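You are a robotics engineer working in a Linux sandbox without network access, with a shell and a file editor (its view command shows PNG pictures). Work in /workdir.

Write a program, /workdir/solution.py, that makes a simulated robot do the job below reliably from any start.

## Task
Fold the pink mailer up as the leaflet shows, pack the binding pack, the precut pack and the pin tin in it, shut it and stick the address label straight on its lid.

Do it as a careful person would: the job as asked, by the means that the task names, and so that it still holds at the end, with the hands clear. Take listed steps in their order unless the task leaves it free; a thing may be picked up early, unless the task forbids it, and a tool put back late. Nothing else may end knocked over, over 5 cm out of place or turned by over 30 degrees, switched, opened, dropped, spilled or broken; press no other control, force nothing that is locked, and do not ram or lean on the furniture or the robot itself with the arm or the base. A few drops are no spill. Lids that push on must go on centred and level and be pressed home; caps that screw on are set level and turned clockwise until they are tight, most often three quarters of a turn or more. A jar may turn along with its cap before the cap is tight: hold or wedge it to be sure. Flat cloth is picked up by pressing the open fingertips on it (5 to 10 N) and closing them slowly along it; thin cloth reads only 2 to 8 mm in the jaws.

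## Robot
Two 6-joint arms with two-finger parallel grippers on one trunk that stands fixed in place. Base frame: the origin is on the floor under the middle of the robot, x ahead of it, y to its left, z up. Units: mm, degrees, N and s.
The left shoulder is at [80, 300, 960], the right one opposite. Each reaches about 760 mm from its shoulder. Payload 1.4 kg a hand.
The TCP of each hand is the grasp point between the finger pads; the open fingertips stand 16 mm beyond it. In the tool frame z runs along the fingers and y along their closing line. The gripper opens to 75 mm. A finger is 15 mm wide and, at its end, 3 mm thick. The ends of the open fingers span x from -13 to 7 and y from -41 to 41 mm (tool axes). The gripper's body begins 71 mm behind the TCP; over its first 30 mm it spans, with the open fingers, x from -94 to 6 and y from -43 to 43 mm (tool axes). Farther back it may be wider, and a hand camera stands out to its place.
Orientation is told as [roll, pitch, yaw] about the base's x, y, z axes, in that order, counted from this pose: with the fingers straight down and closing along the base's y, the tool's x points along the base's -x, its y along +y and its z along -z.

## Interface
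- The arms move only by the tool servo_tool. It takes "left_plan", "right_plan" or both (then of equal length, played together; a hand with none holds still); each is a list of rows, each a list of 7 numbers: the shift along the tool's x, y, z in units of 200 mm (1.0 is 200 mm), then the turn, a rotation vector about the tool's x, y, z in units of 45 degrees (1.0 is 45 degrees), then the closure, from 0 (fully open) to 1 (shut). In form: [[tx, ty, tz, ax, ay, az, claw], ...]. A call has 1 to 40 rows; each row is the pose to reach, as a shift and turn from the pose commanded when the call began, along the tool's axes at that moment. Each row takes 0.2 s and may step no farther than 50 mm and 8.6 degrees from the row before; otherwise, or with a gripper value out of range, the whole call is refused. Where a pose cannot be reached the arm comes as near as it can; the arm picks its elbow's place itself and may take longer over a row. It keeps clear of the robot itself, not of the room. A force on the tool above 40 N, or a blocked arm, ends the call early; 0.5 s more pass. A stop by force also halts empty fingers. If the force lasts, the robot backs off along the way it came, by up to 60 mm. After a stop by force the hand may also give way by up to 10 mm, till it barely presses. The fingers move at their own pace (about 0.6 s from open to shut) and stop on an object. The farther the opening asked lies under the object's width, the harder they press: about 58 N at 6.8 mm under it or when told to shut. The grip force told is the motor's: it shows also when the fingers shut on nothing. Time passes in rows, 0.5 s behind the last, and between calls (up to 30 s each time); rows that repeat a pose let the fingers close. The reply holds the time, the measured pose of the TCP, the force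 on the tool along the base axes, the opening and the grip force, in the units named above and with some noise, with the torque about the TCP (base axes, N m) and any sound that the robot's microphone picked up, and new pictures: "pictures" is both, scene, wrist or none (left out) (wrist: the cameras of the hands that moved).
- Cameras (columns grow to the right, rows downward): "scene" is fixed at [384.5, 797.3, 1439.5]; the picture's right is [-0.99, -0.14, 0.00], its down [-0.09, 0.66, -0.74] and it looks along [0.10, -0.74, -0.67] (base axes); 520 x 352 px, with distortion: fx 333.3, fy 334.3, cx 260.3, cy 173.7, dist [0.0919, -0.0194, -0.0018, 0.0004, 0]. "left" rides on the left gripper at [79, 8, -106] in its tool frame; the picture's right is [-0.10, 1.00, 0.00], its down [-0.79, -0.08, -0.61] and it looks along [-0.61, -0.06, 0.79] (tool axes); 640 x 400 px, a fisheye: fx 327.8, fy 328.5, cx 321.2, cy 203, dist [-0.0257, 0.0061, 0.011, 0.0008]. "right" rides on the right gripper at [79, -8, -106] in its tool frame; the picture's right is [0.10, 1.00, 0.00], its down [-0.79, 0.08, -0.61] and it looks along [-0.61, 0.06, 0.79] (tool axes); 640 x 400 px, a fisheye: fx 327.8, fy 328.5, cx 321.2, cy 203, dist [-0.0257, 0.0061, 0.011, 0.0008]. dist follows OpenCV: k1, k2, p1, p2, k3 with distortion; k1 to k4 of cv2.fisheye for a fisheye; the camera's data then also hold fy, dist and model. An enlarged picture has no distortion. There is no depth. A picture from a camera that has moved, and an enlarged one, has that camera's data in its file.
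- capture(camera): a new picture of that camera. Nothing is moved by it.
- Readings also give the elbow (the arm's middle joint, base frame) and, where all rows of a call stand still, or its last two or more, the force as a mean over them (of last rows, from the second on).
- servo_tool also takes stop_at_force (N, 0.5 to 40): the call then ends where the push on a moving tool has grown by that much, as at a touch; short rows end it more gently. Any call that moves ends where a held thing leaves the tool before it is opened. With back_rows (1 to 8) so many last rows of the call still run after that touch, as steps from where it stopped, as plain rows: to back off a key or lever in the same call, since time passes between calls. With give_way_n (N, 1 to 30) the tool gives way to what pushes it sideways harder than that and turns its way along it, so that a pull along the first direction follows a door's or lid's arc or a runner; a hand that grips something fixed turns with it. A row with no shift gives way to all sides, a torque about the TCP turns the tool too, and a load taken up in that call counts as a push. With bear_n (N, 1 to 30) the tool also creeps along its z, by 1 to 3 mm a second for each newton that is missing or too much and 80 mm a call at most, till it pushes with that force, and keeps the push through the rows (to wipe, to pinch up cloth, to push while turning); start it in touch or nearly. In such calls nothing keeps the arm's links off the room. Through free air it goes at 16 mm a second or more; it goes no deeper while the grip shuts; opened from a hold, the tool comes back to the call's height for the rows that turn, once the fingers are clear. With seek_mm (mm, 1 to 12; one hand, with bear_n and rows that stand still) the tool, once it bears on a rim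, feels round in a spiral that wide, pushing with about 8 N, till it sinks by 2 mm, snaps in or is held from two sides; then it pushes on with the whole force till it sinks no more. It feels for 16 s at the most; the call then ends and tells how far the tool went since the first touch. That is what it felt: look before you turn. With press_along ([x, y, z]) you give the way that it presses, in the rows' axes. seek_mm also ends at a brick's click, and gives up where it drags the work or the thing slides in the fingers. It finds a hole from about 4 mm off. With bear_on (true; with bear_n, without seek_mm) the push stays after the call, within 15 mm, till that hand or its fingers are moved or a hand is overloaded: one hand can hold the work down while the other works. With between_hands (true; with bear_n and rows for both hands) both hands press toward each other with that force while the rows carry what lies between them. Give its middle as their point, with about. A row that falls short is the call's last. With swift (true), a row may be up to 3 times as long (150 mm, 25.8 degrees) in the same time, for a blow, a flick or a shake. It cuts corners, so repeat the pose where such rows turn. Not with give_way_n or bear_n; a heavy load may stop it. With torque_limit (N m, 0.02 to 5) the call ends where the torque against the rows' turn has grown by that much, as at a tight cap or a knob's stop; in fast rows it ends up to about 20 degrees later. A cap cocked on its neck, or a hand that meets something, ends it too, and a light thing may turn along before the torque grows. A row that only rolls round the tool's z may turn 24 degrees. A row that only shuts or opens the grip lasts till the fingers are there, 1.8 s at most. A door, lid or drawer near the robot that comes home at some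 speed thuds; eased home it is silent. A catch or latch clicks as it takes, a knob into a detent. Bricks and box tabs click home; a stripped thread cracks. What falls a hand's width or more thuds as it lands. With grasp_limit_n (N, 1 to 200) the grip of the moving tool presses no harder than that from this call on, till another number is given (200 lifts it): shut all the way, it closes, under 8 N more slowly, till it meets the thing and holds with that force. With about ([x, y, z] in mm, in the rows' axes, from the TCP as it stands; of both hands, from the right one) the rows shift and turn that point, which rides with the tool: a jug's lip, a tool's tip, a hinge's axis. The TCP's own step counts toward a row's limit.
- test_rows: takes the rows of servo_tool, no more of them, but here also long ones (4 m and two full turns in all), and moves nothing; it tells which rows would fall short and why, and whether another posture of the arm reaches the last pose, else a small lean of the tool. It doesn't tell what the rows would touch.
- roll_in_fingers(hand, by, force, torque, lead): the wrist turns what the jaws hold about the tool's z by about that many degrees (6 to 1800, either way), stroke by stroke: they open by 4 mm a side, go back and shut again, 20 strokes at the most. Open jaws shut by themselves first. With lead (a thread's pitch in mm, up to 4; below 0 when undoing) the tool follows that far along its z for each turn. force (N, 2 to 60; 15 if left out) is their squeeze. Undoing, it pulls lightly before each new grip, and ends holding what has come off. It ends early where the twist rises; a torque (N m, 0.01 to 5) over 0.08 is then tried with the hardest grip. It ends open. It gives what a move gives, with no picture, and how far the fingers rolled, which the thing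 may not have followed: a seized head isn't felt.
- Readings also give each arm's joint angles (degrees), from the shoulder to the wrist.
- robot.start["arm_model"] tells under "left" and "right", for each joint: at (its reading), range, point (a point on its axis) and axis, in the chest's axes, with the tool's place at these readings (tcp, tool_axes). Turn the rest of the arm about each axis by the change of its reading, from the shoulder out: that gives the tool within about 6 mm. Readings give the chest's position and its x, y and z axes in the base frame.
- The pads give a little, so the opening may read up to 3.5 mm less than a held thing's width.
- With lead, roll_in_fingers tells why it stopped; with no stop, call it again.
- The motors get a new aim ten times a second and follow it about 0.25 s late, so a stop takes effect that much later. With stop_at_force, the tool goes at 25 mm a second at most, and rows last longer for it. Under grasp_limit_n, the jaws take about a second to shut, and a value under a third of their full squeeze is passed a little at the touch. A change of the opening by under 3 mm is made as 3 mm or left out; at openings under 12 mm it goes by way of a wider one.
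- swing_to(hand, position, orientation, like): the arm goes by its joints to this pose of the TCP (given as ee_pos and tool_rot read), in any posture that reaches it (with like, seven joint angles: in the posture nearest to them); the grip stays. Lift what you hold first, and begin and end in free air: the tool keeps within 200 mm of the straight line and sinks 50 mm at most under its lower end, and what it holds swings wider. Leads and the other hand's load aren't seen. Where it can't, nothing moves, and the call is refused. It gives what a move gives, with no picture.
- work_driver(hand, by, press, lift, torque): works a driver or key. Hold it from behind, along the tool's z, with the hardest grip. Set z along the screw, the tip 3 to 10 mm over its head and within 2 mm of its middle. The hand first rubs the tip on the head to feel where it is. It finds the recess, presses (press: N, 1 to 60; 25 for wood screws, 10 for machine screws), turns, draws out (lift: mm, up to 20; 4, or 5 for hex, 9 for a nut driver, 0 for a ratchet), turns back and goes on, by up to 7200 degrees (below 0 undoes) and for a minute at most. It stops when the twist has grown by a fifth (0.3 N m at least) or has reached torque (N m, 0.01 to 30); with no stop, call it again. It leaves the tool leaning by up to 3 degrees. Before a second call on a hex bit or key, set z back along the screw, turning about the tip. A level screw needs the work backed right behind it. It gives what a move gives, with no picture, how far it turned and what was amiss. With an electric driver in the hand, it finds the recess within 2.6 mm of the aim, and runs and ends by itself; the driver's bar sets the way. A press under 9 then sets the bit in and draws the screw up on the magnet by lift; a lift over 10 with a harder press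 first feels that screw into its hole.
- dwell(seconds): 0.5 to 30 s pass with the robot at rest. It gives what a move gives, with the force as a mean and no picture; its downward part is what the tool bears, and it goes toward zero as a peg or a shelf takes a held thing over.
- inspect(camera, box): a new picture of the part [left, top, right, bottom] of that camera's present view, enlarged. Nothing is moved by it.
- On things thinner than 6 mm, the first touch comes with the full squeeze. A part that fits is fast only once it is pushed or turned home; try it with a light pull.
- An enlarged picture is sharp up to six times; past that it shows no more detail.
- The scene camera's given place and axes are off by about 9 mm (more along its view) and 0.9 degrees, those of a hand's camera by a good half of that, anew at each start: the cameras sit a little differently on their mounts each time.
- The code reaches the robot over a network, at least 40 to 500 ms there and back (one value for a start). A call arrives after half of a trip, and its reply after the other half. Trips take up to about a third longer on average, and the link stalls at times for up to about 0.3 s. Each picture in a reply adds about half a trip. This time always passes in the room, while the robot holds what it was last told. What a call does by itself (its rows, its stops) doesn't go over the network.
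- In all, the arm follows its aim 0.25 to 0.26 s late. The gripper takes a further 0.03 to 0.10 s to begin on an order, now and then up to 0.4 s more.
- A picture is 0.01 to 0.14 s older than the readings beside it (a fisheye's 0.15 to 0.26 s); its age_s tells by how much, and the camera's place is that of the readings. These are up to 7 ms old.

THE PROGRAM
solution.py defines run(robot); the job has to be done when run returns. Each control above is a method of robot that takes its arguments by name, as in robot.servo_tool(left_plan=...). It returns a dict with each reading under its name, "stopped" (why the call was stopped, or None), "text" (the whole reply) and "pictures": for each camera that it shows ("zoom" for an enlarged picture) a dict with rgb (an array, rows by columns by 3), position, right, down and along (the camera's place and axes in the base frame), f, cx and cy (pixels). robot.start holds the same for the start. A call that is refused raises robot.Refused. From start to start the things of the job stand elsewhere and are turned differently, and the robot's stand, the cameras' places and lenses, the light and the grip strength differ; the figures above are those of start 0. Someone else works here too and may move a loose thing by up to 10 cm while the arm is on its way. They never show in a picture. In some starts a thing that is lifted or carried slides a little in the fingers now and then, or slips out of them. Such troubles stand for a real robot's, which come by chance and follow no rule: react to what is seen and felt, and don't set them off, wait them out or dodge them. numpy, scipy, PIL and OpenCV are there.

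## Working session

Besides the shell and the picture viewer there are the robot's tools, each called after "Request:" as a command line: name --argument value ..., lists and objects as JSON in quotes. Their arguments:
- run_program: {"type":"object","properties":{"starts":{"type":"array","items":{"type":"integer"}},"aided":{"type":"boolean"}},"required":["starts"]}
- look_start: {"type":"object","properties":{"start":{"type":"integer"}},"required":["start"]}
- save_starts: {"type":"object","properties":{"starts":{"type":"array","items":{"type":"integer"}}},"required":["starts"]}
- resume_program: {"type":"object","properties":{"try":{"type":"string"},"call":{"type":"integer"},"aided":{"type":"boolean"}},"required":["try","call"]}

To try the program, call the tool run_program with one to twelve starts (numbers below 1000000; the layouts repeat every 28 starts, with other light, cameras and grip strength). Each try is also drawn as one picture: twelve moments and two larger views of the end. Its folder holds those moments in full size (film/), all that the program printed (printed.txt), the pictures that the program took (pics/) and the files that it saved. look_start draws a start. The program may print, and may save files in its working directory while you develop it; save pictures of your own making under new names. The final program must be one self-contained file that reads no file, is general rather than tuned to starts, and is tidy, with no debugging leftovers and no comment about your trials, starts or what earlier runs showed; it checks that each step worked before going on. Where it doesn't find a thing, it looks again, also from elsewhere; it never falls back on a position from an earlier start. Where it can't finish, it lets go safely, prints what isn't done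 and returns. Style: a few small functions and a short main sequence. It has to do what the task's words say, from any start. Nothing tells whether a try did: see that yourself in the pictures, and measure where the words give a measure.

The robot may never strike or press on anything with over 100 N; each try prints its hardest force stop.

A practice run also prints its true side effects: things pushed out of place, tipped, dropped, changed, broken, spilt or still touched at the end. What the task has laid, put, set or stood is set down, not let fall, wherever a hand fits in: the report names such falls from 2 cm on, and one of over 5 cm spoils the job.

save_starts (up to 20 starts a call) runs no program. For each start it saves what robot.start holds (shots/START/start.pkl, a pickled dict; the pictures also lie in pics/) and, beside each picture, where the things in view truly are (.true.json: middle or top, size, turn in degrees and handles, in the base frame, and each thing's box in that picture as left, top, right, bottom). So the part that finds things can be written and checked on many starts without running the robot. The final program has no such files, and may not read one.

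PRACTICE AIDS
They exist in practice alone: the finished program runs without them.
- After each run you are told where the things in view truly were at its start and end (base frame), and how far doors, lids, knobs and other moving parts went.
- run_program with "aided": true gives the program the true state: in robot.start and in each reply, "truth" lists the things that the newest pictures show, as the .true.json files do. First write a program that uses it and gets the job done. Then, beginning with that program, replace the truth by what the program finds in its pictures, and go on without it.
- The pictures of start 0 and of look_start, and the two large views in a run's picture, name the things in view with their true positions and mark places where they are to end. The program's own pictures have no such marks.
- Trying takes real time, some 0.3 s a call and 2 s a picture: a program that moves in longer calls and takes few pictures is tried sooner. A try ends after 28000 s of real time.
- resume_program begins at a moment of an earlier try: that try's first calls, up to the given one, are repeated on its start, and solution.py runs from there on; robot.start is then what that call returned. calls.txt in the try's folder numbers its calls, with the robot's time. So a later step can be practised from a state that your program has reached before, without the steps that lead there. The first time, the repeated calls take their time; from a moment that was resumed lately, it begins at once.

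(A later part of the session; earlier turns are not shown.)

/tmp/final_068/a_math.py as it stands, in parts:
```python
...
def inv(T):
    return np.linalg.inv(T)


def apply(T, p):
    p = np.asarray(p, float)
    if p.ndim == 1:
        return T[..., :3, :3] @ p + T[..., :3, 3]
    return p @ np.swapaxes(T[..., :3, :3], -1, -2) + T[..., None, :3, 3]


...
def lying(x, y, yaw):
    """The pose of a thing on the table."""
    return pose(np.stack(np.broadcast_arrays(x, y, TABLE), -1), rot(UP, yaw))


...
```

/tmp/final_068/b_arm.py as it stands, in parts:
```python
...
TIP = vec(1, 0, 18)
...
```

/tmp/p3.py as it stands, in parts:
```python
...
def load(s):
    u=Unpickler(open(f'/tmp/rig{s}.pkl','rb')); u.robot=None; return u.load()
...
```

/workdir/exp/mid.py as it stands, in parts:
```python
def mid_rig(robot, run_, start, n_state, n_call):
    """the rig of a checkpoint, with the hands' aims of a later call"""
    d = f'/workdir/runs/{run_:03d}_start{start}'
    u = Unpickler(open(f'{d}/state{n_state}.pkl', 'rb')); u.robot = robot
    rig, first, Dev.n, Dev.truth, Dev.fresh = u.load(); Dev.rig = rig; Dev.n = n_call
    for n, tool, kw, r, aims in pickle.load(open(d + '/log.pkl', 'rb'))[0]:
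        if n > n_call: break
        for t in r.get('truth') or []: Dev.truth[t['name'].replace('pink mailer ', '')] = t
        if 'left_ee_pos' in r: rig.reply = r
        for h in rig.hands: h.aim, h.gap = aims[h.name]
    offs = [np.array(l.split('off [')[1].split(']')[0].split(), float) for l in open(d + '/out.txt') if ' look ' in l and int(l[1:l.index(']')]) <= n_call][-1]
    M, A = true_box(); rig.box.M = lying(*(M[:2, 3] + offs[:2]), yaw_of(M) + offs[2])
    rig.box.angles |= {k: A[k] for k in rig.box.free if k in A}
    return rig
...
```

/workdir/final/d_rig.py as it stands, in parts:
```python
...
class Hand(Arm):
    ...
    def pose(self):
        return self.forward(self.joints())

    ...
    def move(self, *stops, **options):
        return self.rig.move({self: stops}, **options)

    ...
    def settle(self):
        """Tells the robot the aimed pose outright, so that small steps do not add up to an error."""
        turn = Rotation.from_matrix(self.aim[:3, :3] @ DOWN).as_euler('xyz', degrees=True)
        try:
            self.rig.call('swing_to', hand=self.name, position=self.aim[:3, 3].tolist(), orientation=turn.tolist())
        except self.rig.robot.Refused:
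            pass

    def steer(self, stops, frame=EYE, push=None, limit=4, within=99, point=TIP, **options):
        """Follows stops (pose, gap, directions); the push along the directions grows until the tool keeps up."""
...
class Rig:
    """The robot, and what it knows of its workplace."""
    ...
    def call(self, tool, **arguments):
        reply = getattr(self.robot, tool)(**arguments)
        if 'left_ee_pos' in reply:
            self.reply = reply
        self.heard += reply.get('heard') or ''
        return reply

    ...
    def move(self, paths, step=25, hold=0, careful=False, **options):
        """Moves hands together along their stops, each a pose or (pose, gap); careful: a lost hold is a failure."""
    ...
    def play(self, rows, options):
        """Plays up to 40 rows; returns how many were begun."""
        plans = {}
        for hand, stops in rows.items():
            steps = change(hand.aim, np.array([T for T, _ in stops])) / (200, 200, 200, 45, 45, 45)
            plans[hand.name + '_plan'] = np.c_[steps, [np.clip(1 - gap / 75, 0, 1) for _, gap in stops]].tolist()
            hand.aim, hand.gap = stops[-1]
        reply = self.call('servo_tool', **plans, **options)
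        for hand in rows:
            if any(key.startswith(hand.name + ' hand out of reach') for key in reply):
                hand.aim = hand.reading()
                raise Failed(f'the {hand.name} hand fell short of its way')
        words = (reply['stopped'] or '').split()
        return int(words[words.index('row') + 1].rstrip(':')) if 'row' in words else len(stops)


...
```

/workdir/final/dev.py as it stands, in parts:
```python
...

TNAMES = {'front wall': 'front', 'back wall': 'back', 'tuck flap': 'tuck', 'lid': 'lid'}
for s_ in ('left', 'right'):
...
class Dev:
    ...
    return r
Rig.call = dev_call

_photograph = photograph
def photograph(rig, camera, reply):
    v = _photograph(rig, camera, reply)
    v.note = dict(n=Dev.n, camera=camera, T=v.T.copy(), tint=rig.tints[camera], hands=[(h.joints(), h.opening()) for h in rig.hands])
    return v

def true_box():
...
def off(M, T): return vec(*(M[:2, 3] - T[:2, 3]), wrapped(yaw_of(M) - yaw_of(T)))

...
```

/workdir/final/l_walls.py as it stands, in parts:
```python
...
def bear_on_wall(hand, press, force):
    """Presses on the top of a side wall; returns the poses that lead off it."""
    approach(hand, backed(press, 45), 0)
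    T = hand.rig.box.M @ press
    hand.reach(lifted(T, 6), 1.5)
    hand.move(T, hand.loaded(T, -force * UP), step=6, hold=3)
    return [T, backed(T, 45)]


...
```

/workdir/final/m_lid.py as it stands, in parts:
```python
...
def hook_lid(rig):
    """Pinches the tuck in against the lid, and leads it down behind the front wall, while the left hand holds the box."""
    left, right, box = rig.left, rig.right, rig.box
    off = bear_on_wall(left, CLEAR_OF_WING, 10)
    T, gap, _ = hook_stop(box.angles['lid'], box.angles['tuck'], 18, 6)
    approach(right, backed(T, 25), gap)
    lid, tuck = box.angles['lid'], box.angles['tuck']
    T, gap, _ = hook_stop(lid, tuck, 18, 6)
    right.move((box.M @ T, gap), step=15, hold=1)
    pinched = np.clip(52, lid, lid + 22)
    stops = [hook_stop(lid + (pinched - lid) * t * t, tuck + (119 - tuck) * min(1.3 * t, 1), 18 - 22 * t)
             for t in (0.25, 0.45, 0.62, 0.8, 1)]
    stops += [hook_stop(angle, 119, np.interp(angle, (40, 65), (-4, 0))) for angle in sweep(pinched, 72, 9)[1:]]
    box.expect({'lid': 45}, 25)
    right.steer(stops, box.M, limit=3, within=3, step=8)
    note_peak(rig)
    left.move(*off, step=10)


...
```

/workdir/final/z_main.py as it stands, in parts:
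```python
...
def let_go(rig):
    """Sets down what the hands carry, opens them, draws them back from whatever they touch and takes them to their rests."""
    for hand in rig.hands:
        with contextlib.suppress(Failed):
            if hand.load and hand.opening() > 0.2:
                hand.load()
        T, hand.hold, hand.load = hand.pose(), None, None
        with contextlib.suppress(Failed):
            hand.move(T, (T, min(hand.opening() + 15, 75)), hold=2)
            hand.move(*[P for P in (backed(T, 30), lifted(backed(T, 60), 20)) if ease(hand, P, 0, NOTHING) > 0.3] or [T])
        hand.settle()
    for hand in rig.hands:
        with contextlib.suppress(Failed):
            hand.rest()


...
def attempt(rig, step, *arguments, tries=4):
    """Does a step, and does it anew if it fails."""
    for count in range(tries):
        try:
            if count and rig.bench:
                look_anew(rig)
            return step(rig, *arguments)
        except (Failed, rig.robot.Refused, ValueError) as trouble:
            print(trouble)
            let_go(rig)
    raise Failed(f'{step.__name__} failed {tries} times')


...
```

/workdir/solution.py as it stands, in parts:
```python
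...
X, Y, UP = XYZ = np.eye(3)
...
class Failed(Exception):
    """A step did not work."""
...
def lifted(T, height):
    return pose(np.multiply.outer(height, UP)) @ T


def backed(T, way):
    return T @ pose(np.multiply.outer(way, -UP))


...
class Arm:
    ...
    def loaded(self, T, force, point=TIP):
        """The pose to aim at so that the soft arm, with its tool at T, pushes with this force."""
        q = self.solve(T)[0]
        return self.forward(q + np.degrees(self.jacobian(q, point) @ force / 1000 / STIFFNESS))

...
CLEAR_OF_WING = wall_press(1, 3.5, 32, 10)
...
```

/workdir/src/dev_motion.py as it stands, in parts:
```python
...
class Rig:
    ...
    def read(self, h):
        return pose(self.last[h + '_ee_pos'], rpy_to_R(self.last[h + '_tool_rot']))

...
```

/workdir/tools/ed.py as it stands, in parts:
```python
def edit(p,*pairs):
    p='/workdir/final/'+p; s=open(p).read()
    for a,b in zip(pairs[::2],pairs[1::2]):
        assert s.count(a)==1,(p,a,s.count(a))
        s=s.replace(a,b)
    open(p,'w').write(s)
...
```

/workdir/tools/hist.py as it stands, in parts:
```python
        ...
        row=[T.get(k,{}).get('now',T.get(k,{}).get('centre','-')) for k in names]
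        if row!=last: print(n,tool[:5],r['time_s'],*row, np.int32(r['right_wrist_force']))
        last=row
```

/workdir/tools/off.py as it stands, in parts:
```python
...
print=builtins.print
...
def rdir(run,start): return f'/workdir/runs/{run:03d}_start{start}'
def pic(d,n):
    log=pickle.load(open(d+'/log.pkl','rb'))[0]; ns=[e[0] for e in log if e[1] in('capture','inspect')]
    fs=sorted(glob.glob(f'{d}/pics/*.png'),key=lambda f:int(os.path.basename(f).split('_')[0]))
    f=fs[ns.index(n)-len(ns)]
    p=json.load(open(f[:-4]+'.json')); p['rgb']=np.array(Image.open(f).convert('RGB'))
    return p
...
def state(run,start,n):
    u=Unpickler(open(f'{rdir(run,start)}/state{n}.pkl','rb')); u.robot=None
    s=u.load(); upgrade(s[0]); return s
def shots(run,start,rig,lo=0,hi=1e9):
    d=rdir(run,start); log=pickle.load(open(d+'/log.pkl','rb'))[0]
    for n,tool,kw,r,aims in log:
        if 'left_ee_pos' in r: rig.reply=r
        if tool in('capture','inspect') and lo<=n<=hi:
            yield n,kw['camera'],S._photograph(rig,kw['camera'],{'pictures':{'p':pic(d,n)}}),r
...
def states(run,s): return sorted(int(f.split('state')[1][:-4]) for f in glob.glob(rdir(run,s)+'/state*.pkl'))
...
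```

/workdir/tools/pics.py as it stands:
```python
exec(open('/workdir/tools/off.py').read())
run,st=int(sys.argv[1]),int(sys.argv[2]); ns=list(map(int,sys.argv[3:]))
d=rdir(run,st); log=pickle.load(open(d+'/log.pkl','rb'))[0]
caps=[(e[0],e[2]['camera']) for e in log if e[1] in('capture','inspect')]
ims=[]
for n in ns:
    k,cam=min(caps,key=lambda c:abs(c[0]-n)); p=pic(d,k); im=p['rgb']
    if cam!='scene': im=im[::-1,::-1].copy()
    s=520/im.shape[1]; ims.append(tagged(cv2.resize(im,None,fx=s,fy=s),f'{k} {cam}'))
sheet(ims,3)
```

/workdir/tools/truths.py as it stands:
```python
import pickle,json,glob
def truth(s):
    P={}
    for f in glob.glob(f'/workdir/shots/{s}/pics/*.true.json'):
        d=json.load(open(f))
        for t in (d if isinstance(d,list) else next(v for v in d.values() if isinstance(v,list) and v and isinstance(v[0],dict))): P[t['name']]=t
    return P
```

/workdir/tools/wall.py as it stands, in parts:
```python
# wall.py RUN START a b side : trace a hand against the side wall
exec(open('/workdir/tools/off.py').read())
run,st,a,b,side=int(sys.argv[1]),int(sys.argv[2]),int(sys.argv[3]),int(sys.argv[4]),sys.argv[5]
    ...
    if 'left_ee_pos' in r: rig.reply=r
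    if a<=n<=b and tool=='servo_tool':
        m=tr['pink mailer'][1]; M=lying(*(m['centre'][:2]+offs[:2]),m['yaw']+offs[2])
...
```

```bash
cd /workdir; cat > /tmp/e10.py <<'EOF'
exec(open('/workdir/tools/off.py').read())
run=int(sys.argv[1])
for st in map(int,sys.argv[2:]):
    lines=open(rdir(run,st)+'/out.txt').read().split('\n')
    k=[i for i,l in enumerate(lines) if 'peek hook_lid' in l][0]; num=lambda l:int(l[1:l.index(']')])
    a,b=num(lines[k-1]),num(lines[k])
    rig=state(run,st,[n for n in states(run,st) if n<=a][-1])[0]; first=None; print('start',st)
    tr={}
    for n,tool,kw,r,aims in pickle.load(open(rdir(run,st)+'/log.pkl','rb'))[0]:
        if 'left_ee_pos' in r: rig.reply=r
        for t in r.get('truth') or []: tr[t['name'].replace('pink mailer ','')]=t
        if a<=n<=b and tool=='servo_tool':
            m=tr['pink mailer']; now=np.r_[apply(rig.left.pose(),TIP),m['centre'][:2],m['yaw']]
            first=now if first is None else first
            M=lying(*m['centre'][:2],m['yaw'])
            print('  ',n,(now-first).round(1),'L F',np.int32(r['left_wrist_force']),'R F',np.round(M[:3,:3].T@r['right_wrist_force'],1),'gap',r['right_finger_gap'],'grip',r['right_grip_force'],tr['lid']['now'],tr['tuck flap']['now'])
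EOF
python3 /tmp/e10.py 72 53 11 | cut -c1-160
```

```text
start 53
   825 [0. 0. 0. 0. 0. 0.] L F [0 0 0] R F [ 0.3 -0.1  0.2] gap 56.4 grip 0.1 -7.0 66.1
   826 [-0.   0.1  0.   0.   1.   0. ] L F [0 0 0] R F [-1.3  8.4  2.3] gap 53.5 grip 0.1 -4.6 78.8
   827 [0. 0. 0. 0. 1. 0.] L F [0 0 0] R F [-2.2  6.7  2.5] gap 46.9 grip 0.1 -0.6 91.0
   828 [0. 0. 0. 0. 1. 0.] L F [0 0 0] R F [-0.7  2.1  2.5] gap 40.6 grip 0.1 2.8 99.8
   829 [-0.  0.  0.  0.  1.  0.] L F [0 1 1] R F [0.6 0.4 1.4] gap 34.6 grip 0.2 8.4 110.8
   830 [-0.  0.  0.  0.  2.  0.] L F [-1  0  0] R F [ 1.2 -0.9  0.2] gap 29.0 grip 2.0 18.5 117.5
   831 [-0.1 -0.1 -0.1  0.   2.   0. ] L F [0 0 0] R F [ 1.9 -5.8 -0.9] gap 29.0 grip 1.2 18.3 117.8
   832 [-0.1  0.  -0.1  0.   2.   0. ] L F [-1  0  0] R F [0.6 0.3 0.4] gap 29.0 grip 1.0 17.6 117.7
   833 [-0.1  0.  -0.1  0.   2.   0. ] L F [0 0 0] R F [-1.4  3.9  2.5] gap 29.0 grip 1.9 21.3 115.8
   834 [-0.   0.1 -0.1  0.   2.   0. ] L F [0 0 0] R F [ 1.2 -5.6 -0.7] gap 29.0 grip 2.2 23.0 114.6
   835 [-0.1 -0.1 -0.1  0.   2.   0. ] L F [0 0 0] R F [ 1.1 -4.3  0.7] gap 29.0 grip 1.6 24.0 114.7
   836 [-0.1  0.  -0.1  0.   3.   0. ] L F [0 1 0] R F [ 0.3 -0.4  1.8] gap 31.7 grip 1.4 36.0 113.0
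   837 [-0.1  0.  -0.1  1.   3.   0. ] L F [0 0 0] R F [ 1.5 -2.5  1.5] gap 31.7 grip 0.6 35.7 113.0
   838 [-0.1  0.  -0.1  3.   4.   0. ] L F [0 0 0] R F [ 1.  -2.2  0. ] gap 31.4 grip 0.6 35.3 112.1
   839 [-0.   0.1 -0.1  6.   6.   0. ] L F [0 0 0] R F [-1.1  6.7  0.4] gap 31.7 grip 1.3 42.2 111.0
   840 [-0.1  0.  -0.1  6.   6.   0. ] L F [0 0 0] R F [-0.8  4.5  1. ] gap 31.7 grip 1.4 42.2 111.0
   841 [-0.1  0.  -0.2  6.   6.   0. ] L F [0 0 0] R F [0.6 0.9 1.1] gap 31.7 grip 1.0 42.1 110.8
   842 [-0.1  0.  -0.2  6.   6.   0. ] L F [0 0 0] R F [-1.4  3.3  0.3] gap 31.7 grip 1.5 48.5 110.3
   843 [-0.2 -0.2 -0.2  6.   6.   0. ] L F [0 0 0] R F [-1.6  4.3 -0.6] gap 31.7 grip 2.0 56.5 109.4
   844 [-0.1  0.  -0.2  6.   6.   0. ] L F [0 0 0] R F [-0.7  0.8  1.5] gap 31.7 grip 1.6 64.5 108.1
   845 [-0.1  0.  -0.2  6.   6.   0. ] L F [0 0 0] R F [-0.3 -2.4  2.6] gap 31.7 grip 1.0 69.7 105.6
   846 [-0.1  0.  -0.2  7.   6.   0. ] L F [0 1 0] R F [ 0.2 -1.   1. ] gap 31.4 grip 0.8 71.7 103.0
start 11
   899 [0. 0. 0. 0. 0. 0.] L F [0 1 9] R F [ 2.5 -5.4 -1.6] gap 54.4 grip 0.1 -4.4 64.3
   900 [-15.   17.2 -28.7   0.    0.    0. ] L F [ 0 -1  0] R F [-0.1  1.8  0.6] gap 51.5 grip 0.0 0.4 70.8
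   901 [-15.2  17.4 -28.8   0.    0.    0. ] L F [1 0 0] R F [0.7 1.5 1.7] gap 45.4 grip 0.2 3.1 82.5
   902 [-15.3  17.4 -28.9   0.    0.    0. ] L F [1 0 0] R F [ 0.8 -1.9 -0.7] gap 45.4 grip 0.0 4.3 87.6
   903 [-15.5  17.6 -29.    0.    0.    0. ] L F [ 1 -1  0] R F [0.2 1.1 1. ] gap 41.3 grip 0.0 7.1 96.8
   904 [-15.5  17.8 -29.2   0.    0.    0. ] L F [1 0 0] R F [ 1.2 -2.2  1.8] gap 33.6 grip 0.3 12.7 109.0
   905 [-15.6  17.8 -29.3   0.    0.    0. ] L F [ 1  0 -1] R F [ 1.6 -3.2  1.3] gap 33.6 grip 0.1 12.8 109.2
   906 [-15.7  17.9 -29.4   0.    0.    0. ] L F [0 0 0] R F [0.4 1.2 2.6] gap 30.1 grip 0.5 19.2 119.8
   907 [-16.   17.8 -29.5   0.    0.    0. ] L F [0 0 0] R F [-0.6  4.6  1.1] gap 30.1 grip 1.0 19.2 119.3
   908 [-16.1  17.9 -29.6   0.    0.    0. ] L F [ 2 -1  0] R F [ 2.4 -6.1  0.2] gap 30.1 grip 1.2 19.1 119.3
   909 [-16.1  17.9 -29.6   0.    0.    0. ] L F [0 0 0] R F [0.2 0.8 1.5] gap 30.1 grip 1.1 19.0 118.7
   910 [-16.1  18.2 -29.5   0.    0.    0. ] L F [1 0 0] R F [0.  4.6 2.2] gap 30.4 grip 1.7 22.5 116.4
   911 [-16.3  18.1 -29.6   0.    0.    0. ] L F [1 0 0] R F [-0.4  4.2  1.9] gap 30.4 grip 1.4 23.9 114.9
   912 [-16.3  18.3 -29.6   0.    0.    0. ] L F [1 0 0] R F [ 1.9 -6.6 -0.2] gap 30.4 grip 1.6 25.9 114.4
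   913 [-16.4  18.3 -29.7   0.    0.    0. ] L F [1 0 0] R F [-1.6  5.   3.4] gap 30.4 grip 1.7 34.2 115.3
   914 [-16.5  18.3 -29.8   1.    1.    0. ] L F [1 0 0] R F [-2.2  5.1  2.3] gap 30.4 grip 1.8 42.4 115.3
   915 [-16.6  18.4 -29.9   3.    2.    0. ] L F [1 0 0] R F [-0.9  2.9  0.9] gap 30.4 grip 1.0 50.7 115.2
   916 [-16.9  18.3 -29.9   4.    3.    0. ] L F [0 0 0] R F [-0.8  1.8  0.8] gap 30.4 grip 1.2 56.4 113.9
   917 [-17.   18.4 -30.    5.    3.    1. ] L F [ 0  0 -1] R F [-0.4  0.8  0.8] gap 30.7 grip 1.3 63.6 109.4
   918 [-17.1  18.4 -30.1   6.    4.    1. ] L F [0 0 0] R F [ 0.6 -0.4  3. ] gap 30.7 grip 0.6 68.1 107.9
   919 [-17.2  18.5 -30.2   6.    4.    1. ] L F [0 0 0] R F [ 1.  -1.2  0.5] gap 30.7 grip 1.1 68.7 106.8
```

```bash
cd /workdir && cat > /tmp/e11.py <<'EOF'
exec(open('/workdir/tools/off.py').read())
run=int(sys.argv[1])
for st in map(int,sys.argv[2:]):
    lines=open(rdir(run,st)+'/out.txt').read().split('\n')
    k=[i for i,l in enumerate(lines) if 'peek hook_lid' in l][0]; num=lambda l:int(l[1:l.index(']')])
    a,b,c=num(lines[k-2]),num(lines[k-1]),num(lines[k])
    offs=np.array(lines[k-2].split('off [')[1].split(']')[0].split(),float)
    rig=state(run,st,[n for n in states(run,st) if n<=a][-1])[0]; tr={}; o=[]
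    for n,tool,kw,r,aims in pickle.load(open(rdir(run,st)+'/log.pkl','rb'))[0]:
        if 'left_ee_pos' in r: rig.reply=r
        for t in r.get('truth') or []: tr[t['name'].replace('pink mailer ','')]=t
        if (a<=n<=b or n==c-1) and tool=='servo_tool':
            m=tr['pink mailer']; M=lying(*(m['centre'][:2]+offs[:2]),m['yaw']+offs[2])
            s=f"{np.int32(np.round(apply(inv(M)@rig.left.pose(),TIP))).tolist()}F{r['left_wrist_force'][2]:.0f}".replace(', ',',')
            if not o or s!=o[-1]: o.append(s)
    print(st,' '.join(o))
EOF
python3 /tmp/e11.py 72 0 7 9 11 21 27 29 30 44 47 53 | cut -c1-200; python3 tools/pics.py 72 27 783 784 805
```

```text
0 [-91,-13,72]F-0 [-90,-11,70]F0 [-120,-30,27]F1 [-121,-29,26]F1 [-121,-30,26]F0 [-119,-36,26]F1
7 [-91,-13,70]F1 [-90,-11,71]F2 [-89,-11,71]F0 [-90,-12,70]F-0 [-91,-12,62]F11 [-91,-12,62]F9 [-91,-11,62]F9 [-91,-12,62]F9 [-92,-11,62]F9
9 [-92,-14,70]F1 [-89,-11,71]F-0 [-90,-12,63]F10 [-90,-12,63]F8 [-90,-12,63]F10 [-90,-12,63]F9
11 [-92,-14,71]F-0 [-89,-10,72]F-1 [-90,-11,69]F-0 [-94,-13,60]F10 [-94,-13,60]F9 [-94,-13,60]F10 [-113,-32,29]F-0
21 [-91,-14,71]F1 [-89,-11,70]F-1 [-93,-14,61]F10 [-93,-14,61]F9 [-92,-14,61]F10 [-92,-15,61]F10
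27 [-91,-14,72]F0 [-90,-11,69]F0 [-119,-30,29]F0 [-119,-30,29]F1 [-118,-33,28]F1
29 [-92,-15,72]F0 [-89,-12,71]F1 [-94,-13,60]F10 [-94,-13,60]F8 [-94,-13,60]F9 [-94,-13,60]F10
30 [-90,-13,71]F-1 [-90,-13,69]F0 [-93,-14,61]F9 [-93,-14,61]F8 [-93,-14,61]F9
44 [-92,-14,71]F1 [-90,-12,71]F0 [-119,-28,31]F-0 [-119,-28,31]F0 [-119,-29,31]F-0 [-118,-34,30]F0
47 [-91,-14,71]F1 [-89,-12,71]F0 [-93,-13,61]F8 [-93,-13,61]F9 [-93,-13,61]F10
53 [-91,-13,71]F1 [-90,-12,70]F0 [-122,-31,27]F1 [-122,-31,27]F-0 [-122,-31,27]F0 [-117,-40,26]F0
```

View /workdir/view/a.png

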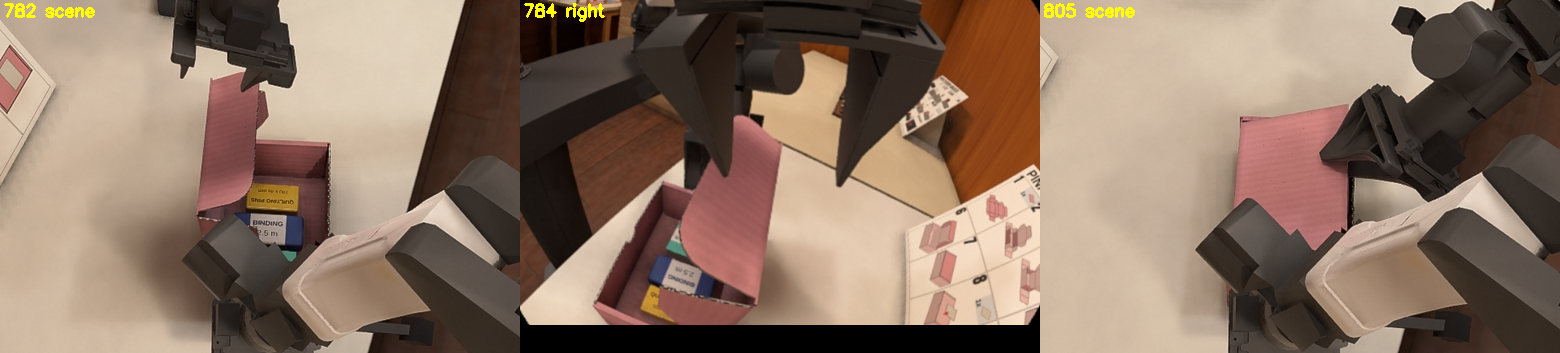

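```bash
cd /workdir && cat > /tmp/ed1.py <<'EOF'
exec(open('tools/ed.py').read())
edit('l_walls.py','''    hand.move(T, hand.loaded(T, -force * UP), step=6, hold=3)
    return [T, backed(T, 45)]
''','''    hand.move(lifted(T, -7), step=6, hold=2)
    hand.move(hand.loaded(lifted(T, -7), -force * UP), step=6, hold=3)
    return [lifted(T, -7), lifted(T, 5), backed(T, 45)]
''')
edit('d_rig.py','''        try:
            self.rig.call('swing_to', hand=self.name, position=self.aim[:3, 3].tolist(), orientation=turn.tolist())
        except self.rig.robot.Refused:
            pass
''','''        with contextlib.suppress(Failed):
            self.rig.call('swing_to', hand=self.name, position=self.aim[:3, 3].tolist(), orientation=turn.tolist())
''','''        reply = getattr(self.robot, tool)(**arguments)
''','''        try:
            reply = getattr(self.robot, tool)(**arguments)
        except self.robot.Refused as refusal:
            raise Failed(f'{tool} was refused: {refusal}') from None
''','''            hand.aim, hand.gap = stops[-1]
        reply = self.call('servo_tool', **plans, **options)
''','''        reply = self.call('servo_tool', **plans, **options)
        for hand, stops in rows.items():
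            hand.aim, hand.gap = stops[-1]
''')
edit('z_main.py','except (Failed, rig.robot.Refused, ValueError) as trouble','except (Failed, ValueError) as trouble')
edit('m_lid.py','bear_on_wall(left, CLEAR_OF_WING, 10)','bear_on_wall(left, CLEAR_OF_WING, 8)')
edit('dev.py','''Rig.call = dev_call
''','''Rig.call = dev_call
_play = Rig.play
def dev_play(self, rows, options):
    try: return _play(self, rows, options)
    finally:
        if Dev.log and Dev.log[-1][0] == Dev.n: Dev.log[-1][4].update({h.name: (h.aim.copy(), h.gap) for h in self.hands})
Rig.play = dev_play
''')
EOF
python3 /tmp/ed1.py; : > exp/f0.py; tools/b.sh exp/f0.py
cat > tools/final.sh <<'EOF'
#!/bin/bash
# clean build: final parts without the dev hooks
cd /workdir; cat final/[a-z]_*.py | grep -vE '^\s*note_(tip|peak|look|label)\(' > solution.py; python3 -m pyflakes solution.py; python3 -c "import solution"; grep -n "note_\|Dev\b\|truth" solution.py; wc -l solution.py
EOF
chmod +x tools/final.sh
```

```text
(no output)
```

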